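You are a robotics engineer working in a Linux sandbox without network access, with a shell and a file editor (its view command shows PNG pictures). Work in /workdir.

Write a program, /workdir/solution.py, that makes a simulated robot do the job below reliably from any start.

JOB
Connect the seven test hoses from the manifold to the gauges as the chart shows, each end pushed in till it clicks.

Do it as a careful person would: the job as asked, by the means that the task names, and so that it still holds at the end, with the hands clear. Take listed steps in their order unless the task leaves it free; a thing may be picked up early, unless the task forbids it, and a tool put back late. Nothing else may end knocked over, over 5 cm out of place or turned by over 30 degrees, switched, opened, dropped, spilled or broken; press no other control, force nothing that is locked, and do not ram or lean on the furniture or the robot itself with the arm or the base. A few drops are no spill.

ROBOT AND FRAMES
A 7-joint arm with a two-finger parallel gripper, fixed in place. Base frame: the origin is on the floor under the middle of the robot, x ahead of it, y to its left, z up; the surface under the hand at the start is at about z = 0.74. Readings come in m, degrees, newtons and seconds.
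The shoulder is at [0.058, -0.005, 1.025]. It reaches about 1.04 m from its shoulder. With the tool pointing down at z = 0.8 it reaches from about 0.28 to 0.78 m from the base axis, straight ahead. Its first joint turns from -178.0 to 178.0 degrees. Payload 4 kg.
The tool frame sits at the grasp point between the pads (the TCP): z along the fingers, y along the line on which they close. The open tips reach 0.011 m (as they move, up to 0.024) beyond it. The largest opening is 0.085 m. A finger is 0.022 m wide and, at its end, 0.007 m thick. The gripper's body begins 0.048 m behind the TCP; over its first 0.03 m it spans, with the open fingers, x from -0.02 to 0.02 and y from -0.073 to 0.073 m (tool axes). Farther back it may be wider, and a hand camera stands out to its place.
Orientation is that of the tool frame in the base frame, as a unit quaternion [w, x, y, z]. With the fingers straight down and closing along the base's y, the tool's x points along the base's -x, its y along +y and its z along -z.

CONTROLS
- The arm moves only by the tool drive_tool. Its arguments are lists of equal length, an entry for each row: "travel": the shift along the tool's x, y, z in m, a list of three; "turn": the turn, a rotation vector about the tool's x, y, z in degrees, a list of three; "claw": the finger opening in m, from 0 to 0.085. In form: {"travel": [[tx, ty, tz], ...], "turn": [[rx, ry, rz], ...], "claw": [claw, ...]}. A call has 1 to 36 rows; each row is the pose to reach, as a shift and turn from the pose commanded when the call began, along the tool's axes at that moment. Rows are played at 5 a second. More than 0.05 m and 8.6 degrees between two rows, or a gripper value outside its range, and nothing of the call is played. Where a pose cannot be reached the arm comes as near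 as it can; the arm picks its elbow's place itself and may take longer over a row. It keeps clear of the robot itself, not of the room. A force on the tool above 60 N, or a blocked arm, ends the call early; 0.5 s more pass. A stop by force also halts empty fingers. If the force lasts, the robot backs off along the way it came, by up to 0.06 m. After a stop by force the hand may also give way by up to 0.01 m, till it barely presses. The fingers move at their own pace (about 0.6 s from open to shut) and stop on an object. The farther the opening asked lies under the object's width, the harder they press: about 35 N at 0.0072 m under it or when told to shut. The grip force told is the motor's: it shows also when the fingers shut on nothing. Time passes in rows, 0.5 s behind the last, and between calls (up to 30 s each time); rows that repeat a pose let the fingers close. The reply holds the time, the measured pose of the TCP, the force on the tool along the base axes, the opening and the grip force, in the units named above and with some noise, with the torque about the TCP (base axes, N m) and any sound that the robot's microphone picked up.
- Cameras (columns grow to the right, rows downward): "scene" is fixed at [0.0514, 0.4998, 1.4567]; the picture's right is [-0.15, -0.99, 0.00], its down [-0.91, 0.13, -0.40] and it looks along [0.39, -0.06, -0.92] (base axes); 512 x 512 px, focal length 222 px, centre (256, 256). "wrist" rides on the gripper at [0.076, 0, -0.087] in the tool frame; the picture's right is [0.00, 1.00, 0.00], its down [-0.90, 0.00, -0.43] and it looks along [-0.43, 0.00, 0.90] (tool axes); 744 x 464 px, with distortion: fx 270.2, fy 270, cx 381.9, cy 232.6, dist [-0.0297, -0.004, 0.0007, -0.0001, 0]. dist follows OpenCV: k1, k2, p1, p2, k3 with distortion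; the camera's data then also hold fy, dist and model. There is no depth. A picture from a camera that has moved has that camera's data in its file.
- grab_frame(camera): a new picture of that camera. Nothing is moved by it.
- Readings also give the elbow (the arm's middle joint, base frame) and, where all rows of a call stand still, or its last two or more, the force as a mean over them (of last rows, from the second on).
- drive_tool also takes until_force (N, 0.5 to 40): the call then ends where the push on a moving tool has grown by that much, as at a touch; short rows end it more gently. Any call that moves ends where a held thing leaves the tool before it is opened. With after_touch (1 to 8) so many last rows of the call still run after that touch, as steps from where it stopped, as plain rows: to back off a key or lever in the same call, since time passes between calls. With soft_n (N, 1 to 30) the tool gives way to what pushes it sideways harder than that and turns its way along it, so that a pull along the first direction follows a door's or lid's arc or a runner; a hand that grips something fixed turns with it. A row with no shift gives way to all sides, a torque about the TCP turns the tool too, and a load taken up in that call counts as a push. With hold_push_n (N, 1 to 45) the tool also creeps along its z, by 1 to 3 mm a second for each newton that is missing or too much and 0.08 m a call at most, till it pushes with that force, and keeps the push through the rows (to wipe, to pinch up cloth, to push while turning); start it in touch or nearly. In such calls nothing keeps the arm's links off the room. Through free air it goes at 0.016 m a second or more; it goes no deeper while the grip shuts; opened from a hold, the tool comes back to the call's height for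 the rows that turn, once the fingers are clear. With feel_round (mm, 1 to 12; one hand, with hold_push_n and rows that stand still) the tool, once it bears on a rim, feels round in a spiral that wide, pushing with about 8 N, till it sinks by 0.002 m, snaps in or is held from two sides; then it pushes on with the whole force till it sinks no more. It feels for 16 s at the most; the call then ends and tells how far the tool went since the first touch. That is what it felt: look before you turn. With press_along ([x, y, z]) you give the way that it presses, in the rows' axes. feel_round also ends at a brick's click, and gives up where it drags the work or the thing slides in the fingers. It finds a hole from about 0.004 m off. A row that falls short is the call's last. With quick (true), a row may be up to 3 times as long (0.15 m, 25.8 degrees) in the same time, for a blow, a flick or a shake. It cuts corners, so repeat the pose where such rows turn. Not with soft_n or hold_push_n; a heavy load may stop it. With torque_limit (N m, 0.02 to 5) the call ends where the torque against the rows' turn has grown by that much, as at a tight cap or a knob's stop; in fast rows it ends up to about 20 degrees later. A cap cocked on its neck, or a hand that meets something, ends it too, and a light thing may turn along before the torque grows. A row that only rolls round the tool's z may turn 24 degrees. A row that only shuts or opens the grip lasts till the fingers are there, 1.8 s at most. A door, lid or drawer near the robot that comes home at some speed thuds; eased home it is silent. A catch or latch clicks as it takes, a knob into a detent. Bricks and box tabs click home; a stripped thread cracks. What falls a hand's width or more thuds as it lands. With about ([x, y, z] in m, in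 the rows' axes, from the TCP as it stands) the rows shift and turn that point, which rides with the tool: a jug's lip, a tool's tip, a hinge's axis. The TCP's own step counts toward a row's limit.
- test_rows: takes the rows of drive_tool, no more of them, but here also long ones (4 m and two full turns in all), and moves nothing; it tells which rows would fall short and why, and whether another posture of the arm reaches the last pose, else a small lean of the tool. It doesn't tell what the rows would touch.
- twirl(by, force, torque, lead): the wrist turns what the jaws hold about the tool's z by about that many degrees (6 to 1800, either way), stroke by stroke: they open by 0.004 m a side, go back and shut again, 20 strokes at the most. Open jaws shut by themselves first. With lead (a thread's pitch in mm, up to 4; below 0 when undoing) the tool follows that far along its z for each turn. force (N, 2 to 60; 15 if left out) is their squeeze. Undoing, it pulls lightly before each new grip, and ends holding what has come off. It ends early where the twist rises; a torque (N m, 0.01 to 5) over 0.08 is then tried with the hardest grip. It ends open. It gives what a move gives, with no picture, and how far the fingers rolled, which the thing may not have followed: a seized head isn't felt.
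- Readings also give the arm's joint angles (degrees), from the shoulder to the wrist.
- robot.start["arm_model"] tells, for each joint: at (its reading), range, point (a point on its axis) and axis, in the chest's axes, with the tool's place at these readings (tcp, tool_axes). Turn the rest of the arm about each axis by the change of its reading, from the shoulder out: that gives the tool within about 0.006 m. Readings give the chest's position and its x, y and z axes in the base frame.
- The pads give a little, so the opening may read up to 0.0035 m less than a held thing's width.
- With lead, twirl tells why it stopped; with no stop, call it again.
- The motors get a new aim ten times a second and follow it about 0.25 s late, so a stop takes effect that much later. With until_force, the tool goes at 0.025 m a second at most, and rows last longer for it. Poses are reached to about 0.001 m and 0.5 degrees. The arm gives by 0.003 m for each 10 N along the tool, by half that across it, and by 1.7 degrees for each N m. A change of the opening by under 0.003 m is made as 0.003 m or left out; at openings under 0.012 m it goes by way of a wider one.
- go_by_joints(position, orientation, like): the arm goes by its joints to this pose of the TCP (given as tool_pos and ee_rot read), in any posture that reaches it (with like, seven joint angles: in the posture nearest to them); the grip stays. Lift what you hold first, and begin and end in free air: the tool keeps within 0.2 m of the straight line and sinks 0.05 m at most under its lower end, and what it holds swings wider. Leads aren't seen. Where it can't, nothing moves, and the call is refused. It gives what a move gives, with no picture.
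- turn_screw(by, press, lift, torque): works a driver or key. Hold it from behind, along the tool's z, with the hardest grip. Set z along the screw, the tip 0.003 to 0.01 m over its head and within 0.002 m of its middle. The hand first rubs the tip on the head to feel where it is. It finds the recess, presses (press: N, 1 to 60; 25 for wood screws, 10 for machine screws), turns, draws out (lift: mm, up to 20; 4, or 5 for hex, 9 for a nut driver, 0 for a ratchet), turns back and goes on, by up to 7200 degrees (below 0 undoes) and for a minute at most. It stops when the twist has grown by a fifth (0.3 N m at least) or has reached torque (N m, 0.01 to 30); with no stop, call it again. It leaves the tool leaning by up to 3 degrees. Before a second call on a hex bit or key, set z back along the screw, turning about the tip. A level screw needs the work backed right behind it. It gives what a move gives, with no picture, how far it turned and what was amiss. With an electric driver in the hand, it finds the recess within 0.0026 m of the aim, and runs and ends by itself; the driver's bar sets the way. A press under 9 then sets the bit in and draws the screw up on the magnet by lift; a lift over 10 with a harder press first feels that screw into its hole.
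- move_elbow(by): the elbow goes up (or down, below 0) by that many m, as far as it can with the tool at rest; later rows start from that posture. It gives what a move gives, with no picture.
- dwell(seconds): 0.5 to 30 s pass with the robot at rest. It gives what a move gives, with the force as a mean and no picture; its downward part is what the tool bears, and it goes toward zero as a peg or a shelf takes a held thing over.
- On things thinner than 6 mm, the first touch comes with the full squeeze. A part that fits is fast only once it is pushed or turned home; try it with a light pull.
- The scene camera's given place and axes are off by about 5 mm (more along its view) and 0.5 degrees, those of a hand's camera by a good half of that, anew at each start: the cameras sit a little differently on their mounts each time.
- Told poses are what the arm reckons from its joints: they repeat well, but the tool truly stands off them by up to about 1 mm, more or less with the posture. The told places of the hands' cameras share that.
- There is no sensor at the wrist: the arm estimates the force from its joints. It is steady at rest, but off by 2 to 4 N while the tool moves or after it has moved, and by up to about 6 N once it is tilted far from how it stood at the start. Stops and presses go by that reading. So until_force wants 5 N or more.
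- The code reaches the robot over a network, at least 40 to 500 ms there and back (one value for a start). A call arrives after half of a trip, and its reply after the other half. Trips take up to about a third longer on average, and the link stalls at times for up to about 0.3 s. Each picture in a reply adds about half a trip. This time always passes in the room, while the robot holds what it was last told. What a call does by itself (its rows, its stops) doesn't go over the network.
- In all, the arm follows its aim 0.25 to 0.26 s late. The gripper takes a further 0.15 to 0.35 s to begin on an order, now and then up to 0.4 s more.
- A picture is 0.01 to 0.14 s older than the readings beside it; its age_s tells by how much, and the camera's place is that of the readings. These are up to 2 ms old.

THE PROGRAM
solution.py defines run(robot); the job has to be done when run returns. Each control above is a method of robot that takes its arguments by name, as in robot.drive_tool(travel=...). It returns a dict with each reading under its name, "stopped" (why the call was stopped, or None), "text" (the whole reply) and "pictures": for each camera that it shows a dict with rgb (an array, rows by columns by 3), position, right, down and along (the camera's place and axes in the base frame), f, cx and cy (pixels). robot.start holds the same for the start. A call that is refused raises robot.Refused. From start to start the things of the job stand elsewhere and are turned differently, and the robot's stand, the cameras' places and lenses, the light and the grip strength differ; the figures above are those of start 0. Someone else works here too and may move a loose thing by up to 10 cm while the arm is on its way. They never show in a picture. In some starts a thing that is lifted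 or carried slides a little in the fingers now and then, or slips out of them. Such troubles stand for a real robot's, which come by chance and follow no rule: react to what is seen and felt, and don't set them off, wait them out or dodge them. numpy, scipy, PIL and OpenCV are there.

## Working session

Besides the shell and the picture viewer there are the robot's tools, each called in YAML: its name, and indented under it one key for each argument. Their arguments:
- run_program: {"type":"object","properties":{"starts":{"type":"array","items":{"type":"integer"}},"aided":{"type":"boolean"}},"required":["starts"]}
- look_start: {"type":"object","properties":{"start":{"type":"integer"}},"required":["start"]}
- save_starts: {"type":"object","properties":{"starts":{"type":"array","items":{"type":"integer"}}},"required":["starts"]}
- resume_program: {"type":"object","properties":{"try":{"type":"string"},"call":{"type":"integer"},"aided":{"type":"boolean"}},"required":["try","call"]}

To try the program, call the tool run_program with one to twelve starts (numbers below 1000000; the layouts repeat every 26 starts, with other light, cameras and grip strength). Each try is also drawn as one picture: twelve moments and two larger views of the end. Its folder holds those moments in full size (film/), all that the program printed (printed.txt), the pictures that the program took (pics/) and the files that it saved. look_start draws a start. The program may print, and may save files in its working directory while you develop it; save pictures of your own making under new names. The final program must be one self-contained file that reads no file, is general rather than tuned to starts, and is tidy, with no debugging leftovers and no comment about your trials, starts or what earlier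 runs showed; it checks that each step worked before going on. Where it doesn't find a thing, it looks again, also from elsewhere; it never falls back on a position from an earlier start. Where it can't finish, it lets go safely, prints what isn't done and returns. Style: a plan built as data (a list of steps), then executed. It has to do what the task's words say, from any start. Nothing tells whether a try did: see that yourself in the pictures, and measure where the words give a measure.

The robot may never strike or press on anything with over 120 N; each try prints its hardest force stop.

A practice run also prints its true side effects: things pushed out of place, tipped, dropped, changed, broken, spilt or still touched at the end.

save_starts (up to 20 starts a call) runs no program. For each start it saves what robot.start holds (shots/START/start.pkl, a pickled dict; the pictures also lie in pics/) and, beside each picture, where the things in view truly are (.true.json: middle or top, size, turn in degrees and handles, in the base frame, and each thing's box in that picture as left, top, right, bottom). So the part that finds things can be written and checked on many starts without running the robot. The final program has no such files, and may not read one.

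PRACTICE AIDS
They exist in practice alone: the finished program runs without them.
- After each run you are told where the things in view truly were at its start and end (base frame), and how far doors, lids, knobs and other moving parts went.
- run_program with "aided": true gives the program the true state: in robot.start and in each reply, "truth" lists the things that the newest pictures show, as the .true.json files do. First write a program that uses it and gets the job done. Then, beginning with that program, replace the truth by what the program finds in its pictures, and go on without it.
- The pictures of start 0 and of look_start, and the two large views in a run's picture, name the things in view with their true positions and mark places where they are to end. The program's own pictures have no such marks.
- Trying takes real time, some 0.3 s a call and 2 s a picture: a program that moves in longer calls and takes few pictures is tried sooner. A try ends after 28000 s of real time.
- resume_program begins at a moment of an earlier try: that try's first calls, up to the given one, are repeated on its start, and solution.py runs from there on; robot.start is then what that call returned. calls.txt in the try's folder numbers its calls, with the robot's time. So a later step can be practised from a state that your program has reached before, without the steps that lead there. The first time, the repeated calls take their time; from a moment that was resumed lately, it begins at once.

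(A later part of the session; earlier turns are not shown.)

```bash
cd /workdir && cat src/f_room* src/g_motion*
```

```text
# ---------------------------------------------------------------- clearance

FINGER = [(x, y, z, 0) for x in (-11, 0, 11) for y in (0, 7) for z in (24, 14)] + [
    (x * side, y, z, radius) for side in (-1, 1)
    for x, y, z, radius in ((4, 7, 2, 8), (4, 7, -13, 8), (6, 20, -28, 12), (6, 8, -40, 13), (6, 34, -55, 14))]
BODY = [(0, -25, -70, 22), (0, 0, -70, 22), (0, 25, -70, 22), (85, -10, -95, 22), (85, 10, -95, 22),
        (55, 0, -100, 18), (55, -25, -150, 27), (55, 25, -150, 27), (-42, 0, -98, 25)] + [
    (0, 0, z, 46) for z in range(-115, -340, -40)]


def hand_balls(opening):
    """Centres (tool frame) and radii of balls that make up the hand."""
    fingers = [(x, side * (y + 500 * opening), z, radius) for x, y, z, radius in FINGER for side in (-1, 1)]
    balls = np.array(fingers + BODY) / 1000
    return balls[:, :3], balls[:, 3]


def outside(*beyond):
    """Signed distance from a box, given how far points lie beyond it along each axis."""
    beyond = np.stack(np.broadcast_arrays(*beyond))
    return np.linalg.norm(np.maximum(beyond, 0), axis=0) + np.minimum(beyond.max(0), 0)


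def hose_gap(points, hoses):
    """Distance from hoses and their loose plugs."""
    gap = np.full(points.shape[:-1], 0.1)
    plugs = [plug.centre + along * plug.way for hose in hoses for plug in hose.plugs
             for along in (-0.017, -0.007, 0.002, 0.009, 0.018)]
    for cloud, radius in (([point for hose in hoses for point in hose.points], 0.0025), (plugs, 0.008)):
        if cloud:
            gap = np.minimum(gap, spatial.cKDTree(cloud).query(points, distance_upper_bound=0.11)[0] - radius)
    return gap


def without(hose, handle):
    """A hose less the plug or stretch that is to be taken."""
    along = (hose.points - handle.centre) @ handle.way
    beside = np.linalg.norm(hose.points - handle.centre - along[:, None] * handle.way, axis=1)
    return Hose(hose.points[(abs(along) > 0.045) | (beside > 0.004 + 0.25 * abs(along))], None,
                [plug for plug in hose.plugs if np.linalg.norm(plug.centre - handle.centre) > 0.008])


def guessed(points):
    """A hose that is believed to run through points, but has not been seen there."""
    return Hose(points, np.zeros(len(points)), [])


def arch(ferrule, other):
    return guessed(curve(ferrule, 0.17 * UP, other, 0.17 * UP))


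def trailing(ferrule, end):
    return guessed(curve(ferrule, 0.09 * UP, end, 0.3 * (ferrule - end)))


def outline(hose):
    """The points of a hose and its plugs, and how well each showed."""
    plugs = [plug.centre + along * plug.way for plug in hose.plugs for along in np.arange(-0.018, 0.025, 0.006)]
    return np.vstack([hose.points, *plugs]), np.r_[hose.seen, np.full(len(plugs), 0.5)]


def crossings(upper, lower):
    """How many more times one hose passes over another than under it."""
    (a, a_seen), (b, b_seen) = outline(upper), outline(lower)
    apart = np.linalg.norm((a[:, None] - b)[..., :2], axis=-1)
    places, count = ndimage.label(apart < 0.0075, np.ones((3, 3)))
    total = 0
    for i, j in ndimage.minimum_position(apart, places, range(1, count + 1)):
        if apart[i, j] < 0.0043:
            here, there = slice(max(i - 1, 0), i + 2), slice(max(j - 1, 0), j + 2)
            total += np.sign(125 * (a[here, 2].mean() - b[there, 2].mean()) + a_seen[here].min() - b_seen[there].min())
    return total


class Room:
    """What is known to be on the bench, and how far the hand stays from it."""

    def __init__(self, bench):
        self.bench = bench
        self.hoses = {}
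        self.seated = {}
        self.bends = {}
        self.misses = []

    def anchors(self, colour):
        return [port for port, owner in self.seated.items() if owner == colour]

    def seated_plug(self, port):
        return Plug(self.bench.ports[port] + 0.013 * UP, -UP, 1.0)

    def ferrule(self, port):
        return self.bench.ports[port] + 0.038 * UP

    def others(self, colour):
        return [hose for name, hose in self.hoses.items() if name != colour]

    def hindering(self, colour):
        """The loose hoses that lie on this one, or where it is to go."""
        route = np.linspace(*self.bench.ports[ENDS[colour]], 20)
        own = self.hoses.get(colour)
        return [name for name, hose in self.hoses.items() if name != colour and not self.anchors(name)
                and (own and hose.plugs and crossings(hose, own) > 0
                     or np.linalg.norm((outline(hose)[0][:, None] - route)[..., :2], axis=-1).min() < 0.035)]

    def solid_gap(self, points):
        """Distance from the table, the fixtures, the seated plugs and the space left to the chart."""
        x, y, z = np.moveaxis(self.bench.local(points), -1, 0)
        ends = abs(x) - 0.162
        gaps = [z, outside(ends, abs(y + 0.002) - 0.027, z - PORT_HEIGHT),
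                outside(ends, abs(y - 0.1775) - 0.0775, z - PORT_HEIGHT),
                np.maximum(outside(ends, abs(y - 0.2085) - 0.0465, z - 0.105),
                           0.81 * (z - PORT_HEIGHT) - 0.59 * (y - 0.162) - 0.012),
                outside(ends - 0.023, np.minimum(abs(y + 0.002), abs(y - 0.178)) - 0.012, z - 0.01),
                outside(abs(x) - 0.42, 0.89 * (0.27 + 0.5 * over(z, 0.08) - y), z - 0.36)]
        for u, v, _ in self.bench.local(self.bench.ports[list(self.seated)]):
            away = np.hypot(x - u, y - v)
            gaps += [outside(away - 0.0087, z - 0.064), outside(away - 0.0045, z - 0.08)]
        return np.min(gaps, 0)

    def gaps(self, poses, opening, hoses):
        """For tool poses, the hand's least distance from solids, and that of its fingers and its body from hoses."""
        centres, radii = hand_balls(opening)
        points = poses.p[:, None] + centres @ poses.R.transpose(0, 2, 1)
        soft, fingers = hose_gap(points, hoses) - radii, centres[:, 2] > 0
        return (self.solid_gap(points) - radii).min(1), soft[:, fingers].min(1), soft[:, ~fingers].min(1)


# ---------------------------------------------------------------- moving about the bench

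def tilted(facing, tilt, roll=0.0):
    """Tool axes with x toward facing, the fingers tipped that way by tilt and sideways by roll (radians)."""
    tilt, roll = np.asarray(tilt)[..., None], np.asarray(roll)[..., None]
    down = np.sin(roll) * np.cross(UP, facing) - np.cos(roll) * UP
    return frame(np.sin(tilt) * facing + np.cos(tilt) * down, facing)


class Mover:
    """Chooses poses and ways for the hand that the arm can reach and that are clear of the room."""

    def __init__(self, arm):
        self.arm, self.room = arm, None
        self.random = np.random.default_rng(0)
        arm.move(claw=READY)
        self.sight = arm.look()

    def postures(self, poses):
        """Postures for tool poses, with a cost that is infinite out of reach and high near a limit."""
        q, reached = self.arm.joints.solve(poses.p, poses.R)
        _, _, swivel, elbow, twist, wrist, roll = abs(np.degrees(q)).T
        strain = (over(30, wrist) + over(wrist, 103) + over(30, elbow) + over(elbow, 130) + over(roll, 160)
                  + over(swivel, 15) / 5 + over(twist, 130)) / 15
        return q, np.where(reached, strain, np.inf)

    def inward(self, place):
        return unit((self.arm.joints.points[0] - place) * [1, 1, 0])

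    def travel(self, goal, carried=None):
        """Go to a pose by the joints, by way of raised poses where the direct way is not clear."""
        arm, hoses = self.arm, self.room.others(carried)
        ends = [shifted(pose, rise * UP + over(rise, 0.1) * self.inward(pose.p) * (self.reach(pose) > 0.62))
                for pose in (arm.pose, goal) for rise in ((0.0, 0.04, 0.08, 0.13) if carried else (0.0, 0.06, 0.13, 0.22))]
        q, strain = self.postures(stacked(ends))
        q[0], strain[0] = arm.posture, 0
        routes = [list(dict.fromkeys([0, out, 4 + back, 4])) for out in range(4) for back in range(4)]
        best = (-np.inf, None)
        for route in sorted(routes, key=lambda stops: (len(stops), sum(k % 4 for k in stops))):
            if np.isfinite(strain[route]).all():
                path = np.vstack([np.linspace(q[a], q[b], 25) for a, b in zip(route, route[1:])])
                solid, *soft = self.room.gaps(Pose(*arm.joints.forward(path)[:2]), arm.opening, hoses)
                soft = np.min(soft, 0)
                margin = min(solid.min() - min(0.03, 0.8 * solid[0], 0.8 * solid[-1]),
                             0.1 * (soft.min() - min(0.025, soft[0] - 0.003, soft[-1] - 0.003)), 0)
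                best = max(best, (margin, route), key=lambda option: option[0])
                if margin == 0:
                    break
        if best[0] < -0.005:
            raise Setback("there is no clear way to a pose")
        for k in best[1][1:]:
            arm.swing(ends[k], q[k])

    def reach(self, poses):
        """How far the wrist is from the shoulder."""
        return np.linalg.norm(poses.p - 0.31 * poses.R[..., 2] - self.arm.joints.points[1], axis=-1)

    def view(self, spot, region, facing=None, tilt=0.175, leeway=0.03, count=500):
        """Take a picture of a region's points with the hand camera as near as can be to a spot."""
        arm, random = self.arm, self.random
        facing = arm.pose.R[:, 0] if facing is None else facing
        veer = random.normal(0, 1, count) * random.choice([0.1, 0.5, 1.5], count)
        axes = tilted(heading(np.arctan2(facing[1], facing[0]) + veer), tilt + random.uniform(-0.525, 0.525, count),
                      random.normal(0, 0.25, count))
        inward = self.inward(spot)
        beyond = over(np.linalg.norm(spot - arm.joints.points[0]), 0.72)
        stray = random.normal(0, leeway, (count, 3)) + random.exponential(leeway, (count, 1)) * (inward + UP / 2)
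        stray = 2 * random.random((count, 1)) ** 2 * stray + random.uniform(0, 1.5 * beyond, (count, 1)) * inward
        poses = Pose(spot + stray - axes @ arm.eye.p, axes)
        local = (region - poses.p[:, None]) @ axes
        uv = self.sight.project(self.sight.tool.p + local @ self.sight.tool.R.T)
        hidden = 1 - np.mean([self.sight.shows(uv + [0, down]) for down in (-20, 0, 20)], (0, 2))
        solid, *soft = self.room.gaps(poses, READY, self.room.others(None))
        cost = (8 * hidden + np.linalg.norm(stray, axis=1) / leeway / 2 + abs(veer) + 2 * (1 + axes[:, 2, 2])
                + np.linalg.norm(uv.mean(1) - self.sight.centre + [0, 90], axis=1) / 300)
        cost[(solid < 0.025) | (np.min(soft, 0) < 0.025) | (self.reach(poses) > 0.72)] = np.inf
        order = np.argsort(cost)[:200]
        q, strain = self.postures(pick_out(poses, order))
        cost = cost[order] + strain + 0.3 * abs(q - arm.posture).max(1)
        for k in np.argsort(cost)[:4]:
            if np.isfinite(cost[k]):
                try:
                    self.travel(pick_out(poses, order[k]))
                    return arm.look()
                except Setback:
                    continue
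        return None

    def views(self, spots, region, facing=None):
        """Pictures from those of the spots that can be reached."""
        pictures = [self.view(spot, region, facing) for spot in spots]
        return [picture for picture in pictures if picture]
```

```bash
cd /workdir && cat src/i_hands*
```

```text
# ---------------------------------------------------------------- handling hoses

# A handle is a plug, or a stretch of hose at some length along it.
Choice = namedtuple("Choice", "cost handle grasp along")
# A stop is a place (bench frame) for the held handle, or for the tip that hangs from it. A firm one is met exactly.
Stop = namedtuple("Stop", "place hanging firm", defaults=(False, False))
LANE = -0.08
LEASH = 0.215
SNAG = 12
# The grasps that are weighed up, as choices for each field with the best one first.
PLUG_GRASPS = Grasp(np.radians([56, 66, 45, 35, 20, 10, 0, -10]),
                    np.radians([0, -8, 8, -16, 16, -30, 30, -45, 45, -60, 60, -90, 90, -120, 120, -150, 150, 180]),
                    (0, -0.0012), (0.028, 0.023), [1])
HOSE_GRASPS = Grasp(np.radians([0, 20, -20, 40, -40, 55, -55]), np.radians([0, -30, 30]),
                    (0.014, 0.006, -0.001, -0.0037), (0.045, 0.028, 0.018), [1, -1])


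def hose_needed(ferrule, plug):
    """The length of hose that joins an upright ferrule to a held plug without a sharp bend."""
    span = plug.centre - 0.055 * plug.way - (ferrule + 0.03 * UP)
    bends = np.arccos(np.clip([unit(span)[..., 2], dot(unit(span), plug.way)], -1, 1))
    return np.linalg.norm(span, axis=-1) + 0.06 + 0.006 * (bends ** 2).sum(0)


class Handler:
    """Picks hoses up, carries them and lays them down."""

    def __init__(self, mover):
        self.arm, self.mover, self.random = mover.arm, mover, mover.random
        self.colour = self.held = self.along = None
        self.curl, self.far_end = 0.0, None

    @property
    def room(self):
        return self.mover.room

    @property
    def bench(self):
        return self.room.bench

    @property
    def anchor(self):
        """The port in which the other end of the held hose is seated, or None."""
        return next(iter(self.room.anchors(self.colour)), None)

    def grasp_costs(self, poses, claw, hoses):
        """What speaks against coming down to tool poses and shutting the fingers there."""
        cost = np.full(len(poses.p), np.inf)
        fits = (self.room.gaps(poses, claw, [])[0] > 0.0005) & (self.mover.reach(poses) < 0.73) & (poses.R[:, 2, 2] < -0.3)
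        if fits.any():
            poses = pick_out(poses, fits)
            stages = [(0, claw), (0, claw - 0.01), (0.012, claw), (0.03, claw), (0.06, claw)]
            solid, fingers, body = np.min([self.room.gaps(shifted(poses, rise * UP), opening, hoses)
                                           for rise, opening in stages], 0)
            strain = np.maximum(*(self.mover.postures(shifted(poses, rise * UP))[1] for rise in (0, 0.06)))
            cost[fits] = (np.where(solid > 0.0005, strain, np.inf) + 500 * over(0.004, fingers) + 100 * over(0.005, body)
                          + 3 * abs(poses.R[:, 2, 1]))
        return cost

    def taking_costs(self, plugs):
        """What would speak against taking plugs that come to rest about as given."""
        hoses = self.room.others(self.colour)
        costs = [np.min([extra + self.grasp_costs(grasp_pose(plugs._replace(way=plugs.way @ turn(UP, veer)),
                                                             SQUARE._replace(tilt=np.radians(tilt))), SQUARE.claw, hoses)
                         for tilt, extra in ((56, 0), (45, 0.2), (35, 1.2))], 0) for veer in (-30, 0, 30)]
        return np.minimum(costs, 4).mean(0)

    def best_grasp(self, colour, handle, along):
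        options = PLUG_GRASPS if along is None else HOSE_GRASPS
        hoses, own, choices = self.room.others(colour), without(self.room.hoses[colour], handle), []
        for claw in options.claw:
            grasps = Grasp(*combinations(*options._replace(claw=claw)))
            poses = grasp_pose(handle, grasps)
            _, fingers, body = np.min([self.room.gaps(shifted(poses, rise * UP), claw, [own]) for rise in (0, 0.015)], 0)
            steep = np.interp(np.degrees(grasps.tilt), [20, 35, 45], [1.6, 0.5, 0]) * (along is None)
            cost = (self.grasp_costs(poses, claw, hoses) + 500 * over(0.004, fingers) + np.minimum(40 * over(0.005, body), 1)
                    + 0.8 * abs(grasps.tilt - options.tilt[0]) + steep + 0.5 * np.log(options.claw[0] / claw)
                    + (250 if along is None else 50) * (options.depth[0] - grasps.depth))
            k = cost.argmin()
            choices.append(Choice(cost[k], handle, Grasp(*(values[k] for values in grasps)), along))
        return self.cheapest(choices, 0)

    def cheapest(self, choices, chance):
        """The best of the choices; by chance another one gets its turn."""
        return min(choices, key=lambda choice: choice.cost + chance * self.random.random(),
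                   default=Choice(np.inf, None, None, None))

    def plug_grasp(self, colour, chance):
        """The best grasp on a free plug of a hose."""
        return self.cheapest([self.best_grasp(colour, settled(plug), None) for plug in self.room.hoses[colour].plugs], chance)

    def hose_grasp(self, colour, chance):
        """The best grasp on a well seen stretch of the hose itself; at a slant to it where there is no other."""
        hose, choices = self.room.hoses[colour], []
        points, ways = hose.points.copy(), np.gradient(hose.points, axis=0)
        lying = points[:, 2] < TABLE + 0.012
        points[lying, 2], ways[lying, 2] = TABLE + 0.003, 0
        first, wanted = (23, 0.19) if self.room.anchors(colour) else (6, 0.26)
        ways[:0 if self.room.anchors(colour) else len(ways) // 2] *= -1
        for slant in (0, 30, -30, 55, -55):
            for k in range(first, len(points) - 6, 3):
                if hose.seen[k - 2:k + 3].min() > 0.3 and hose.seen[:k].mean() > 0.3:
                    handle = Plug(points[k], turn(UP, slant) @ unit(ways[k]), 0)
                    choice = self.best_grasp(colour, handle, HOSE_LENGTH * k / (len(points) - 1))
                    doubt = 2 * over(0.7, hose.seen[k - 4:k + 5].mean()) + abs(slant) / 30
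                    choices.append(choice._replace(cost=choice.cost + 8 * abs(choice.along - wanted) + doubt))
            if slant <= 0 and self.cheapest(choices, 0).cost < 7:
                break
        return self.cheapest(choices, chance)

    def pick(self, colour, choice, pictures):
        """Shut the fingers on a hose as chosen, after a last look at it."""
        arm, (_, handle, grasp, along) = self.arm, choice
        self.mover.travel(shifted(grasp_pose(handle, grasp), 0.06 * UP))
        picture = arm.look()
        arm.aim = picture.tool
        if along is None:
            handle = fit_plug(pictures + [picture], colour, handle, 0.5, 300)
            in_view = picture.shows(picture.project(handle.centre + np.outer([-0.03, 0, 0.02], handle.way))).all()
            if in_view and fit_plug([picture], colour, handle, 0.15).score < 0.55 * handle.score:
                raise Setback(f"the {colour} plug is no longer where it was")
            handle = settled(handle)
        pose = grasp_pose(handle, grasp)
        pose = shifted(pose, over(0.0005, self.room.gaps(stacked([pose]), grasp.claw, [])[0][0]) * UP)
        arm.move(shifted(pose, 0.025 * UP), claw=grasp.claw)
        if arm.feel(-(0.025 if along is None else 0.027) * UP, 8, 0.004) and arm.pose.p[2] > pose.p[2] + 0.002:
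            raise Setback("the fingers came down on something")
        held = in_tool(handle, arm.pose)
        arm.move(claw=0.003 if along is not None and self.room.anchors(colour) else 0, rest=1)
        least, most = (0.0125, 0.0195) if along is None else (0.0015, 0.006)
        if not least < arm.opening < most or arm.reply["grip_force"] < 1.5:
            self.room.misses.append(handle.centre)
            raise Setback(f"the fingers did not get hold of the {colour} hose")
        self.colour, self.held, self.along = colour, held, along
        points = self.room.hoses[colour].points
        self.curl = np.clip((points.mean(0) - handle.centre) @ pose.R[:, 1] / 0.018, -1, 1)
        nearest = np.linalg.norm(points - handle.centre + 0.025 * handle.way, axis=1).argmin()
        self.far_end = points[0 if nearest > len(points) / 2 else -1]

    def spot_costs(self, spots):
        """What speaks against a free plug coming to rest at spots on the bench."""
        x, y, _ = np.moveaxis(self.bench.local(spots), -1, 0)
        cost = (np.minimum(250 * over(TABLE_EDGE + 0.025, y), 10) + ((abs(x) < 0.19) & (y > -0.045)) * (1.5 + 2 * (y > 0.15))
                + 40 * over(0.04, hose_gap(spots, self.room.others(self.colour)))
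                + 30 * over(abs(np.linalg.norm(spots[..., :2], axis=-1) - 0.52), 0.2))
        for port in self.room.seated:
            cost += 60 * over(0.045, np.linalg.norm((spots - self.bench.ports[port])[..., :2], axis=-1))
        return cost

    def sprung(self, port, bends, ways, farther=0.0, veer=0.0):
        """Where a hose that bends one way out of a port draws its free plug, when that is left another way from it."""
        radius = 0.18 + 0.022 * dot(bends, ways)[..., None] + farther
        return at_height(self.bench.ports[port], 0.014) + radius * unit(ways + 0.15 * bends + veer * np.cross(UP, ways))

    def way_costs(self, port, bends, ways):
        """What speaks against leaving a free plug these ways from the port of its hose's other end."""
        root = at_height(self.bench.ports[port], 0.008)
        cost = np.mean([self.spot_costs(self.sprung(port, bends, ways, farther, veer))
                        for farther in (-0.035, 0, 0.035) for veer in (-0.3, -0.1, 0.1, 0.3)], 0)
        lines = root + np.linspace(0.02, 0.18, 20)[:, None] * ways[:, None]
        for hose in self.room.others(self.colour):
            cost += 0.7 * (hose_gap(lines, [guessed(at_height(hose.points, 0.008))]).min(1) < 0.006)
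        x, y, _ = self.bench.local(root + LEASH * ways).T
        barred = (abs(x) < 0.21) & (y > -0.065) | (y < TABLE_EDGE + 0.04) | (y > 0.17)
        return cost + 0.3 * (1 - dot(bends, ways)) + 50 * over(-0.095, y) + np.where(barred, np.inf, 0)

    def leashed_places(self):
        """Poses in which the held plug of a seated hose could be laid down, and what speaks against them."""
        radius, bearing, skew = combinations([0.2, 0.24], np.radians(np.arange(0, 360, 6)), np.radians([-25, 0, 25]))
        centres = at_height(self.bench.ports[self.anchor], 0.0075) + radius[:, None] * heading(bearing)
        cost = self.way_costs(self.anchor, self.room.bends[self.anchor], heading(bearing)) + self.spot_costs(centres)
        return Plug(centres, heading(bearing + skew), 1), cost + 2 * abs(skew)

    def side_places(self, aside):
        """Poses in which the held handle could be laid down beside the fixtures, and what speaks against them."""
        side, x, y, bearing = combinations([-1, 1], np.arange(0.21, 0.45, 0.03), np.arange(-0.09, 0.23, 0.03),
                                           np.radians(np.arange(0, 360, 15)))
        plugs = Plug(at_height(self.bench.world(np.c_[side * x, y, y]), 0.0075), heading(bearing), 1)
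        ahead = 0.02 if self.along is None else 0.07
        lines = plugs.centre[:, None] + np.linspace(ahead, -self.laid_length(), 12)[:, None] * plugs.way[:, None]
        x, y, _ = np.moveaxis(self.bench.local(lines), -1, 0)
        cost = (50 * over(0.04, hose_gap(lines, self.room.others(self.colour))).mean(1) + 40 * over(-0.02, y[:, 4:]).max(1)
                + 20 * over(np.linalg.norm(lines[:, -1, :2], axis=1), 0.68) + aside * 15 * over(0.06, y).mean(1))
        cost[((abs(x) < 0.2) & (y > -0.05) | (abs(x) > 0.46) | (y < -0.11) | (y > 0.24)).any(1)] = np.inf
        return plugs, cost

    def resting_place(self, aside, chance):
        """Where the held handle can be laid flat and taken well again."""
        arm, reach = self.arm, self.mover.reach
        plugs, cost = self.side_places(aside) if self.anchor is None else self.leashed_places()
        laying = holding(self.held, tip_of(plugs) + 0.012 * UP, plugs.way, UP)
        taken = plugs if self.along is None else Plug(plugs.centre - self.laid_length() * plugs.way, -plugs.way, 1)
        cost += 2 * np.linalg.norm(plugs.centre - arm.pose.p, axis=1) + chance * self.random.random(len(cost))
        cost[(reach(laying) > 0.71) | (abs(reach(grasp_pose(taken, SQUARE)) - 0.485) > 0.225)] = np.inf
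        best = np.argsort(cost)[:600]
        cost = cost[best] + self.grasp_costs(pick_out(laying, best), 0.024, self.room.others(self.colour))
        best, cost = best[np.argsort(cost)[:150]], np.sort(cost)[:150]
        cost += (0.5 if aside else 1.5) * self.taking_costs(Plug(taken.centre[best], taken.way[best], 1))
        if not np.isfinite(cost.min()):
            raise Setback("there is no place to lay a hose down")
        return Plug(plugs.centre[best[cost.argmin()]], plugs.way[best[cost.argmin()]], 1)

    def hanging_tip(self, axes):
        """Where the far tip of a lifted hose hangs, from the TCP. Its curl sets it off to one side."""
        centre, way = axes @ self.held.centre, axes @ self.held.way
        if self.along is not None:
            return centre - self.tail() * UP
        under = unit(axes[..., 2] - way * dot(axes[..., 2], way)[:, None])
        off = unit((0.22 * under - way + 0.12 * self.curl * axes[..., 1]) * [1, 1, 0])
        far = 0.049 + 0.035 * np.linalg.norm(way[:, :2], axis=1, keepdims=True)
        return centre + far * off - (0.345 + 0.058 * way[:, 2:]) * UP

    def tail(self):
        """How much of a loose hose hangs from the fingers when they lift it."""
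        return HOSE_LENGTH if self.along is None else 0.02 + max(HOSE_LENGTH - self.along, self.along)

    def laid_length(self):
        return 0.7 * self.tail()

    def stop_poses(self, stop, axes, count=70):
        """Poses for a stop with the hand turned about as given, their postures and what speaks against them."""
        room, random, place = self.room, self.random, self.bench.world(stop.place)
        size = np.linspace(0, 1, count)[:, None]
        axes = Rotation.from_rotvec(0.5 * size * random.normal(0, 1, (count, 3))).as_matrix() @ axes
        stray = size * random.normal(0, 0.05, (count, 1)) * self.mover.inward(place) * (not stop.firm)
        poses = Pose(place + stray - (self.hanging_tip(axes) if stop.hanging else axes @ self.held.centre), axes)
        taut = 0
        if self.anchor is not None:
            lead, root = (self.along or HOSE_LENGTH + 0.02) - 0.03, room.ferrule(self.anchor)
            span = poses.p + axes @ self.held.centre - root
            poses = shifted(poses, -over(np.linalg.norm(span, axis=1, keepdims=True), lead - 0.015) * unit(span))
            taut = 60 * over(hose_needed(root, in_base(self.held, poses)), lead - 0.035)
        q, strain = self.mover.postures(poses)
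        solid, *soft = room.gaps(poses, self.arm.opening, room.others(self.colour))
        return poses, q, (strain + taut + 30 * np.linalg.norm(stray, axis=1) + 60 * over(0.02, np.min(soft, 0))
                          + 6 * over(axes[:, 2, 2], -0.55) + np.where(solid < 0.008, np.inf, 0))

    def carry(self, stops, goal):
        """Go by way of the stops to a pose, turning the hand on the way as arm and hose allow."""
        arm, last = self.arm, (stacked([goal]), *self.mover.postures(stacked([goal])))
        shares = np.minimum(np.linspace(0, 1, len(stops) + 1)[1:, None] * len(stops) / max(len(stops) - 2, 1), 1)
        turns = arm.joints.forward(arm.posture + shares * (last[1][0] - arm.posture))[1]
        layers = [self.stop_poses(stop, axes) for stop, axes in zip(stops, turns)] + [last]
        totals, before, ways = np.zeros(1), arm.posture[None], [[]]
        for _, q, cost in layers:
            steps = totals + np.square(q[:, None] - before) @ [1, 1, 1, 1, 1, 2, 0.5]
            totals, before = steps.min(1) + cost, q
            ways = [ways[parent] + [k] for k, parent in enumerate(steps.argmin(1))]
        if not np.isfinite(totals.min()):
            raise Setback("there is no way to carry a hose")
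        snags = []
        for (poses, q, _), k in zip(layers, ways[totals.argmin()]):
            snags.append(arm.glide(pick_out(poses, k), q[k], None if self.anchor is None else SNAG))
            if arm.opening < 0.001:
                raise Setback("a hose slipped out of the fingers")
            if sum(snags) > 2 or snags[-1] and len(snags) == len(layers):
                raise Setback("a hose is caught on something")

    def place_of(self, pose):
        return self.bench.local(in_base(self.held, pose).centre)

    def landing_stops(self, landing):
        """Stops that lift the hose till it hangs, lead it around the fixtures and set its far tip on a spot."""
        def within(point, radius, front):
            x, y, z = self.bench.local(point)
            return np.array([np.clip(x, -0.38, 0.38), max(y - 1.15 * over(np.linalg.norm(point[:2]), radius), front), z])

        x, y, z = within(in_base(self.held, self.arm.pose).centre, 0.76, -0.06)
        stops = [Stop([x, y, max(z, 0.5 * self.tail())])]
        x, y, _ = lift_off = within(self.far_end, 0.68, LANE)
        corners = [[np.sign(x) * max(abs(x), 0.25) if y > -0.05 else x, y], landing[:2]]
        if corners[0][0] * landing[0] < 0.21 * abs(corners[0][0]):
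            corners[1:1] = [[np.clip(u, -0.24, 0.24), LANE] for u, v in corners if v > -0.05]
        path = [lift_off[:2]]
        for corner in corners:
            legs = int(np.ceil(np.linalg.norm(corner - path[-1]) / 0.22 - 0.1))
            path += list(np.linspace(path[-1], corner, legs + 1)[1:])
        stops += [Stop([x, y, -0.03], True)] + [Stop([*point, 0.035], True) for point in path[:-1]]
        return stops + [Stop([*landing[:2], height], True, True) for height in (0.025, -0.02)]

    def arching_stops(self, end):
        """Stops that lead the held end of a seated hose between a place and the space above the seated end."""
        root = self.bench.local(self.bench.ports[self.anchor])
        if abs(end[0]) < 0.205 and end[1] > -0.03:
            return [Stop([*end[:2], 0.2]), Stop([*(0.35 * root + 0.65 * end)[:2], 0.275]), Stop([root[0], -0.02, 0.295])]
        return [Stop([(0.2 * root + 0.8 * end)[0], end[1] if end[1] > 0 else min(end[1], LANE), 0.16]),
                Stop([(0.6 * root + 0.4 * end)[0], min(end[1], -0.06) if end[1] < 0 else 0, 0.26])]

    def carry_to(self, goal, landing):
        """Carry the held handle to a pose. The far end of a loose hose is left at the landing (bench frame)."""
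        here, there = self.place_of(self.arm.pose), self.place_of(goal)
        if self.anchor is not None:
            return self.carry(self.arching_stops(here) + self.arching_stops(there)[::-1], goal)
        stops, middle = self.landing_stops(landing), 0.6 * there + 0.4 * landing
        self.far_end = at_height(self.bench.world(landing), 0.008)
        self.carry(stops + [Stop([*middle[:2], 0.4 * self.tail() + 0.6 * there[2]])], goal)

    def lay_down(self, aside=False, chance=0):
        """Lay the held hose down so that it can be taken well, perhaps aside for later."""
        arm, room = self.arm, self.room
        arm.feel(0.035 * UP, 2 * SNAG, 0.005)
        plug = self.resting_place(aside, chance)
        self.carry_to(holding(self.held, tip_of(plug) + 0.03 * UP, plug.way, UP),
                      self.bench.local(plug.centre - self.laid_length() * plug.way))
        arm.feel(-0.03 * UP, 6, 0.005)
        room.hoses[self.colour] = (guessed(np.linspace(self.far_end, plug.centre, 40)) if self.anchor is None
                                   else trailing(room.ferrule(self.anchor), plug.centre))
        self.let_go(0.024)
        arm.move(shifted(arm.aim, 0.06 * UP))

    def combing_line(self):
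        """Where the hand can slide over the table away from the seated end of the held hose: a pose and a shift."""
        bench, room, root = self.bench, self.room, self.room.ferrule(self.anchor)
        near, bearing, skew = combinations([0.06, 0.08, 0.11, 0.14, 0.18], np.radians(np.arange(0, 360, 10)),
                                           np.radians(np.arange(-75, 76, 15)))
        starts = at_height(root, FINGERTIP + 0.0015) + near[:, None] * heading(bearing)
        shifts = at_height(root, FINGERTIP + 0.0015) + 0.255 * heading(bearing + skew) - starts
        axes = tilted(np.sign(self.held.way[0]) * unit(shifts), np.zeros(len(near)))
        ends = bench.local(starts + shifts)
        cost = (40 * over(np.hypot(near, 0.11) + 0.04, self.along) + 50 * over(LANE, ends[:, 1])
                + 40 * over(0.06, hose_gap(starts + shifts, room.others(self.colour))) + abs(skew)
                - 0.5 * heading(bearing + skew) @ room.bends[self.anchor])
        cost[(abs(ends[:, 0]) < 0.22) & (ends[:, 1] > -0.06) | (ends[:, 1] > 0.18)] = np.inf
        for share in np.linspace(0, 1, 5):
            cost[room.solid_gap(starts + share * shifts) < 0.025] = np.inf
        best = np.argsort(cost)[:60]
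        cost = cost[best] + np.max([self.grasp_costs(Pose(starts[best] + share * shifts[best], axes[best]), 0.012,
                                                     room.others(self.colour)) for share in (0, 0.3, 0.6, 1)], 0)
        if not np.isfinite(cost.min()):
            raise Setback("there is no room to draw a hose out")
        k = best[cost.argmin()]
        return Pose(starts[k], axes[k]), shifts[k]

    def comb(self):
        """Let a hose that is seated at one end run through the fingers, which draws its free plug out onto the table."""
        arm, root = self.arm, self.room.ferrule(self.anchor)
        start, shift = self.combing_line()
        here, there = self.place_of(arm.pose), self.place_of(start)
        self.carry([Stop([*place[:2], 0.2]) for place in (here, there)], shifted(start, 0.05 * UP))
        arm.feel(-0.053 * UP, 8, 0.005)
        arm.move(shifted(arm.aim, 0.0015 * UP), claw=0.009, rest=2)
        arm.feel(shift, 12, 0.01)
        self.room.hoses[self.colour] = trailing(root, at_height(arm.pose.p, 0.008))
        self.let_go()
        arm.move(shifted(arm.aim, 0.08 * UP))

    def give_up(self):
        """Open the fingers on a hose that cannot be laid down, and note where it is to be looked for."""
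        below = at_height(self.arm.pose.p, 0)
        self.room.hoses[self.colour] = (guessed(below + 0.07 * heading(np.linspace(0, 2 * np.pi, 40))) if self.anchor is None
                                        else trailing(self.room.ferrule(self.anchor), below))
        self.let_go()

    def let_go(self, claw=READY):
        self.colour = self.held = self.along = None
        self.arm.move(claw=claw, rest=1)
```

```bash
cd /workdir && cat src/j_plugger* src/k_job*
```

```text
# ---------------------------------------------------------------- plugging in

# How the hand is set off while it pushes, in mm along its lean and beside it.
WIGGLE = ((0, 0), (2.5, 0), (-2.5, 0), (0, 1.5), (0, -1.5), (4.5, 0), (-4.5, 0))


class Plugger(Handler):
    """Brings held plugs into ports and pushes them home."""

    def __init__(self, mover):
        super().__init__(mover)
        self.squints = [0.0]

    @property
    def leans(self):
        return heading(self.bench.yaw + np.radians(np.arange(80, 281, 10)))

    def crowding(self, poses):
        """How near the hand comes at tool poses to the room and to the limits of the arm."""
        solid, fingers, body = self.room.gaps(poses, 0.02, self.room.others(self.colour))
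        return (self.mover.postures(poses)[1] + 600 * over(0.004, solid) + 200 * over(0.005, fingers)
                + 70 * over(0.02, body))

    def drawn_back(self, pose, shift):
        """A pose moved by as much of a shift as reach and room allow."""
        poses = stacked([shifted(pose, share * shift) for share in np.linspace(0, 1, 7)])
        cost = self.crowding(poses) + 2000 * over(0.001, self.room.gaps(poses, 0.022, [])[0])
        return pick_out(poses, np.r_[0, np.cumsum(cost[1:] - np.clip(cost[0], 0, 3) - 2)].argmin())

    def lean_costs(self, port, leans, holds):
        """What speaks against the hand leaning these ways at a port, for a plug that it holds as given."""
        room, top, hoses = self.room, self.bench.ports[port], self.room.others(self.colour)
        at_port = [self.crowding(holding(held, top - depth * UP, -UP, leans))
                   for held, depth in ((holds, 0.007), (holds, -0.05), (pushing_grip(), 0.012))]
        before = self.crowding(holding(holds, top + 0.012 * UP + 0.05 * leans, -UP, leans))
        sight = top + 0.02 * UP + np.linspace(0.03, 0.12, 10)[:, None, None] * (leans + 0.3 * UP)
        hidden = over(0.008, np.minimum(room.solid_gap(sight), hose_gap(sight, hoses))).max(0)
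        return np.max(at_port, 0) + 0.3 * np.minimum(before, 4) + 200 * hidden

    def lean_toward(self, port, other, chance=0):
        """The best lean at one port of a hose whose other end is seated."""
        ports, leans = self.bench.ports, self.leans
        cost = self.lean_costs(port, leans, self.held) + 1.5 * over(leans @ unit(ports[other] - ports[port]), 0)
        if cost.min() > 15:
            raise Setback(f"the hand has no room at port {PORTS[port]}")
        return leans[(cost + chance * self.random.random(len(cost))).argmin()]

    def holds_well(self, slack):
        """Whether the hand holds a plug so that it has about as much room at the ports as with the best hold."""
        if self.along is not None or self.held.way[2] < np.cos(np.radians(57)):
            return False
        best = Plug(PAD, np.array([np.cos(SQUARE.tilt), 0, np.sin(SQUARE.tilt)]), 1)
        now, at_best = (min(self.lean_costs(port, self.leans, holds).min() for port in ENDS[self.colour] if port != self.anchor)
                        for holds in (self.held, best))
        return now < at_best + slack

    def first_port(self):
        """For a loose hose: the port for the held plug, the lean there, and where the far end is left (bench frame)."""
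        bench, options = self.bench, []
        lean, bearing = combinations(np.arange(len(self.leans)), np.radians(np.arange(0, 360, 5)))
        leans, ways = self.leans[lean], heading(bearing)
        bends = self.curl * np.cross(leans, UP)
        for port in ENDS[self.colour]:
            cost = self.lean_costs(port, self.leans, self.held)
            if cost.min() > 15:
                raise Setback(f"the hand has no room at port {PORTS[port]}")
            spots = bench.local(bench.ports[port] + LEASH * ways)
            cost = (cost[lean] - cost.min() + self.way_costs(port, bends, ways) + 2 * over(dot(leans, ways), -0.3)
                    + np.linalg.norm(spots - self.place_of(self.arm.pose), axis=1) + (port >= 7) * 0.2 * (4 - abs(port - 10)))
            best = np.argsort(cost)[:60]
            aside = np.cross(UP, ways[best])
            pointing = unit(unit(ways[best] + 0.8 * np.clip(2 * dot(leans[best], aside), -1, 1)[:, None] * aside) - 0.35 * UP)
            cost = cost[best] + 0.7 * self.taking_costs(Plug(self.sprung(port, bends[best], ways[best]), pointing, 1))
            options.append((cost.min(), port, leans[best[cost.argmin()]], spots[best[cost.argmin()]]))
        return min(options, key=lambda option: option[0])[1:]

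    def port_shift(self, picture, port, lean):
        """How far a port lies off its reckoned place, going by the empty ports that show beside the plug."""
        ports, side, shifts = self.bench.ports, np.cross(UP, lean), []
        for k in np.flatnonzero(np.linalg.norm(ports - ports[port], axis=1) < 0.05):
            uv = None if k in self.room.seated else spot_port(picture, ports[k], 0.004)
            if uv is not None:
                ray = picture.rays(uv)[0]
                shift = picture.position - ports[k] + ray * (ports[k] - picture.position)[2] / ray[2]
                shifts += [shift] * bool(abs(shift @ side) < 0.002)
        if not shifts:
            return np.median(self.squints) * side
        shift = np.mean(shifts, 0)
        self.squints.append(shift @ side)
        return (shift @ side) * side + 0.3 * (shift @ lean) * lean

    def line_up(self, port, lean, known, play):
        """See how the plug sits in the fingers over a port. Gives the place to aim its tip at."""
        arm, top = self.arm, self.bench.ports[port]
        arm.move(holding(known, top + 0.012 * UP, -UP, lean), step=0.015, rest=2)
        picture = arm.look()
        arm.aim = picture.tool
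        self.held = fit_held(picture, known, play)
        if arm.opening < 0.0125:
            raise Setback("the plug is no longer held well")
        return top + self.port_shift(picture, port, lean)

    def depth(self, port):
        return (self.bench.ports[port] - tip_of(in_base(self.held, self.arm.pose)))[2]

    def sweep(self, top, lean, way):
        """Push a hose that lies across a port aside with the plug's nose."""
        arm = self.arm
        arm.move(shifted(arm.aim, 0.006 * UP), holding(self.held, top + 0.014 * way + 0.011 * UP, -UP, lean), step=0.005)
        arm.feel(-0.0092 * UP, 5, 0.002)
        arm.feel(-0.021 * way, 8, 0.004)

    def enter(self, port, lean):
        """Feel for the hole with the plug's tip, always at the likeliest spot that is left."""
        arm, known, side, step = self.arm, self.held, np.cross(UP, lean), 0.00025
        spots = lattice(np.zeros(3), lean, side, 0.007, 0.004, step)
        for play in (0.3, 1.5):
            top = self.line_up(port, lean, known, play)
            belief = (1 + ((spots @ lean / 0.0016) ** 2 + (spots @ side / 0.0005) ** 2) / 3) ** -2.5
            arm.move(holding(self.held, top + 0.007 * UP, -UP, lean), step=0.005, degrees=4)
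            for attempt in range(10):
                spot = spots.reshape(-1, 3)[ndimage.gaussian_filter(belief, 0.0006 / step).argmax()]
                rise = over(self.depth(port), -0.002)
                arm.move(shifted(arm.aim, rise * UP), holding(self.held, top + spot + (rise - self.depth(port)) * UP, -UP, lean), rest=1)
                arm.feel((self.depth(port) - 0.006) * UP, 5, 0.0012)
                if 0.0008 < self.depth(port) < 0.003:
                    arm.feel(-0.006 * UP, 10, 0.001)
                if self.depth(port) > 0.0028:
                    found = arm.aim.R.T @ (top + spot - self.bench.ports[port])
                    self.held = self.held._replace(centre=self.held.centre - found)
                    return
                if self.depth(port) < -0.0028:
                    self.sweep(top, lean, unit((-1) ** attempt * lean + (-1) ** (attempt // 2) * 0.4 * side))
                else:
                    belief *= 1 - 0.9 * np.exp(-0.5 * (np.linalg.norm(spots - spot, axis=-1) / 0.0008) ** 4)
            arm.move(shifted(arm.aim, 0.006 * UP))
        raise Setback(f"the plug did not find port {PORTS[port]}")

    def push(self, port, lean, force, enough=np.inf, wiggles=len(WIGGLE)):
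        """Press the held plug down a port till it clicks or is deep enough. Tells whether it clicked.

        The hand is kept over the port against the arm's give. Where the plug binds, the hand is set off
        in turn to all sides, first against the side to which it strayed.
        """
        arm, clicks = self.arm, self.arm.clicks
        line = holding(self.held, self.bench.ports[port] - self.depth(port) * UP, -UP, lean)
        arm.move(line, degrees=2, rest=2)
        unloaded, sunk, drift, stage = arm.force[2], 0.0, np.zeros(3), 0
        offsets = np.zeros((len(WIGGLE), 3))
        for _ in range(10 + 3 * len(WIGGLE)):
            load, astray = arm.force[2] - unloaded, (line.p - arm.pose.p) * [1, 1, 0]
            if arm.clicks > clicks or self.depth(port) > enough + 0.002:
                break
            if self.depth(port) > (0.0135 if load < 5 else 0.019):
                self.room.seated.pop(port, None)
                raise Setback(f"the plug is not in port {PORTS[port]}")
            if load > force - 2 and np.linalg.norm(astray + offsets[stage]) < 0.001:
                if stage == 0:
                    offsets = 0.001 * np.array(WIGGLE) @ [np.copysign(1, drift @ lean) * lean, np.cross(UP, lean)]
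                stage += 1
                if stage == wiggles or self.depth(port) > enough:
                    break
            deeper = np.clip((force - load) / 2000, -0.002, 0.004)
            drift = (drift + 0.8 * (astray + offsets[stage])) * (1 + deeper / sunk * 0.5 if sunk > 0.005 else 1)
            sunk += deeper
            try:
                arm.move(shifted(line, drift - sunk * UP), step=0.003, rest=2)
            except Setback:
                if arm.clicks == clicks:
                    raise
        arm.move(shifted(line, (arm.pose.p - line.p) * UP), step=0.008)
        return arm.clicks > clicks

    def take_ferrule(self, port, lean, depth):
        """Shut the open fingers on the ferrule of a plug that stands in a port. Tells whether it is there."""
        self.held = pushing_grip()
        self.arm.move(holding(self.held, self.bench.ports[port] - depth * UP, -UP, lean), step=0.01)
        self.arm.move(claw=0, rest=1)
        return 0.006 < self.arm.opening < 0.016

    def seat(self, port, lean, force):
        """Push a plug in as far as it goes easily, then take it by the ferrule and push on its shoulder."""
        if self.push(port, lean, 11, 0.0055):
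            return
        depth = min(self.depth(port), 0.007)
        if depth < 0.0045:
            raise Setback(f"the plug sticks at the mouth of port {PORTS[port]}")
        for more in (0, 2):
            self.arm.move(claw=0.022, rest=1)
            if not self.take_ferrule(port, lean, depth):
                raise Setback(f"the plug did not stay in port {PORTS[port]}")
            if self.push(port, lean, force + more):
                return
        raise Setback(f"the plug did not click in port {PORTS[port]}")

    def way_out(self, pose, lean):
        """The poses by which the open hand gets clear of a plug: back from its hose, then up over the arches."""
        back = self.drawn_back(pose, 0.09 * lean + 0.03 * UP)
        return back, self.drawn_back(back, 0.09 * UP)

    def leave(self, lean):
        """Let go of a seated plug. Where a hose lies over the fingers, they are drawn farther back."""
        arm, (back, above) = self.arm, self.way_out(self.arm.aim, lean)
        self.let_go(0.022)
        arm.move(back)
        if arm.feel(above.p - back.p, SNAG, 0.01):
            arm.move(back, *self.way_out(back, lean))
        arm.move(claw=READY)

    def plug_in(self, force):
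        room, bench, anchor = self.room, self.bench, self.anchor
        if anchor is None:
            port, lean, landing = self.first_port()
        else:
            port = sum(ENDS[self.colour]) - anchor
            lean, landing = self.lean_toward(port, anchor), None
        before = self.drawn_back(holding(self.held, bench.ports[port] + 0.012 * UP, -UP, lean), 0.06 * lean)
        self.carry_to(shifted(before, 0.03 * UP), landing)
        self.arm.move(before)
        self.enter(port, lean)
        self.seat(port, lean, force)
        room.seated[port], room.bends[port], room.misses = self.colour, self.curl * np.cross(lean, UP), []
        room.hoses[self.colour] = (trailing(room.ferrule(port), at_height(bench.world(landing), 0.008)) if anchor is None
                                   else arch(room.ferrule(anchor), room.ferrule(port)))
        self.leave(lean)

    def press_again(self, port, force, wiggles, chance):
        """Come back to a seated plug that its hose may have drawn up a little, and press it home."""
        arm, self.colour, self.held = self.arm, self.room.seated[port], pushing_grip()
        try:
            lean = self.lean_toward(port, sum(ENDS[self.colour]) - port, chance)
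            pose = holding(self.held, self.bench.ports[port] - 0.008 * UP, -UP, lean)
            back, above = self.way_out(pose, lean)
            self.mover.travel(above)
            arm.move(back, claw=0.022)
            try:
                if arm.feel(pose.p - back.p, SNAG, 0.01):
                    raise Setback(f"the fingers met something before port {PORTS[port]}")
                if not self.take_ferrule(port, lean, 0.008) and arm.opening < 0.006:
                    del self.room.seated[port]
                    raise Setback(f"the fingers found no plug in port {PORTS[port]}")
                self.push(port, lean, force, wiggles=wiggles)
            finally:
                self.leave(lean)
        finally:
            self.colour = self.held = None


# ---------------------------------------------------------------- the job

Step = namedtuple("Step", "title action tries")
ROUNDS = 3
TIME_LIMIT = 6000


def gauge_orders():
    """All orders of the hoses in which the gauges that are connected always stand in one unbroken run."""
    colours = sorted(CHART, key=lambda colour: ENDS[colour][1])
    orders = []
    for sides in product((0, -1), repeat=len(colours) - 1):
        rest = list(colours)
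        orders.append(([rest.pop(side) for side in sides] + rest)[::-1])
    return orders


class Job:
    def __init__(self, robot):
        self.arm = Arm(robot)
        self.mover = Mover(self.arm)
        self.finder = Finder(self.mover)
        self.hand = Plugger(self.mover)
        self.setbacks = 0
        self.doubtful = None

    @property
    def room(self):
        return self.mover.room

    def take(self, colour, bias):
        """Take a hose by a plug, or by the hose itself where that is better by more than the bias."""
        hand, pictures = self.hand, self.finder.locate(colour)
        choice = hand.plug_grasp(colour, self.setbacks)
        if choice.cost > bias:
            other = hand.hose_grasp(colour, self.setbacks)
            choice = other if other.cost + bias < choice.cost else choice
        if not np.isfinite(choice.cost):
            raise Setback(f"the {colour} hose cannot be taken")
        hand.pick(colour, choice, pictures)

    def clear_way(self, colour):
        """Lay aside the hoses that hinder this one."""
        for other in self.room.hindering(colour) if not self.room.anchors(colour) else []:
            self.take(other, 1.5 - self.setbacks)
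            self.hand.lay_down(aside=True)

    def connect(self, colour, ends):
        """Push plugs of a hose home till so many of its ends are seated."""
        hand = self.hand
        for moves in range(4):
            if len(self.room.anchors(colour)) >= ends:
                return
            self.take(colour, 2.5 + 3 * moves if moves or self.setbacks % 3 < 2 else -3)
            if hand.holds_well(1.3 + moves):
                hand.plug_in(22 + min(self.setbacks, 3))
            elif hand.along is None or hand.anchor is None:
                hand.lay_down(chance=3 * (moves + self.setbacks))
            else:
                hand.comb()
        if len(self.room.anchors(colour)) < ends:
            raise Setback(f"no plug of the {colour} hose can be taken")

    def make_sure(self, colour):
        """Press on the end of a hose that was seated first, since the hose has pulled at it meanwhile."""
        if self.setbacks:
            self.connect(colour, 2)
        if colour not in self.unconnected():
            self.hand.press_again(self.room.anchors(colour)[0], 16, 1, 3 * self.setbacks)

    def check_plugs(self):
        """Press home those plugs that do not seem to be all the way in."""
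        if self.doubtful is None:
            self.doubtful = self.finder.doubtful_plugs() if self.room.seated else []
        for port in list(self.doubtful):
            if port in self.room.seated:
                self.hand.press_again(port, 22, len(WIGGLE), 3 * self.setbacks)
            self.doubtful.remove(port)

    def recover(self):
        """Get the hand free and into the open after a setback."""
        arm, hand = self.arm, self.hand
        for action in ("lay down", "open", "rise"):
            try:
                if action == "lay down" and hand.held and arm.opening > 0.006 and arm.claw == 0:
                    arm.aim = arm.pose
                    hand.lay_down()
                elif action == "open":
                    hand.give_up() if hand.held else hand.let_go()
                elif action == "rise":
                    arm.move(shifted(arm.aim, over(TABLE + 0.13, arm.aim.p[2]) * UP))
            except Setback:
                continue

    def retire(self):
        """Take the hand up and away from the hoses."""
        if not self.mover.view(self.room.bench.world([0, -0.05, 0.45]), self.room.bench.ports, self.room.bench.ey):
            raise Setback("there is no clear way up")

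    def unconnected(self):
        return [colour for colour in CHART if not self.room or len(self.room.anchors(colour)) < 2]

    def preparation(self):
        return [Step("find the bench", self.finder.find_bench, 4),
                Step("find the hoses", partial(self.finder.survey, CHART), 2)]

    def connections(self):
        """The steps for the hoses that are left, in the order that needs the fewest of them laid aside."""
        hindering = {colour: self.room.hindering(colour) for colour in CHART}
        order = min(gauge_orders(), key=lambda order: len(
            {other for k, colour in enumerate(order) for other in hindering[colour] if other in order[k:]}))
        steps = []
        for colour in order:
            if colour in self.unconnected():
                steps += [Step(f"clear the way for the {colour} hose", partial(self.clear_way, colour), 2),
                          Step(f"plug in one end of the {colour} hose", partial(self.connect, colour, 1), 6),
                          Step(f"plug in both ends of the {colour} hose", partial(self.connect, colour, 2), 8),
                          Step(f"make sure of the {colour} hose", partial(self.make_sure, colour), 3)]
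        self.doubtful = None
        return steps + [Step("check the plugs", self.check_plugs, 3), Step("draw the hand back", self.retire, 3)]

    def perform(self, step):
        """Try a step till it has worked. Tells whether it has."""
        for self.setbacks in range(step.tries):
            try:
                if self.arm.pops:
                    self.finder.find_pulled_plugs()
                step.action()
                return True
            except Setback as setback:
                print(f"{step.title}: {setback}")
                self.recover()
        return False


def run(robot):
    job = Job(robot)
    if all(job.perform(step) for step in job.preparation()):
        for _ in range(ROUNDS):
            plan = job.connections()
            for step in plan:
                if job.arm.reply["time"] < TIME_LIMIT or step is plan[-1]:
                    job.perform(step)
            if not job.unconnected():
                break
    for colour in job.unconnected():
        print(f"Not done: the {colour} hose does not join port {CHART[colour][0]} to gauge {CHART[colour][1]}.")
```

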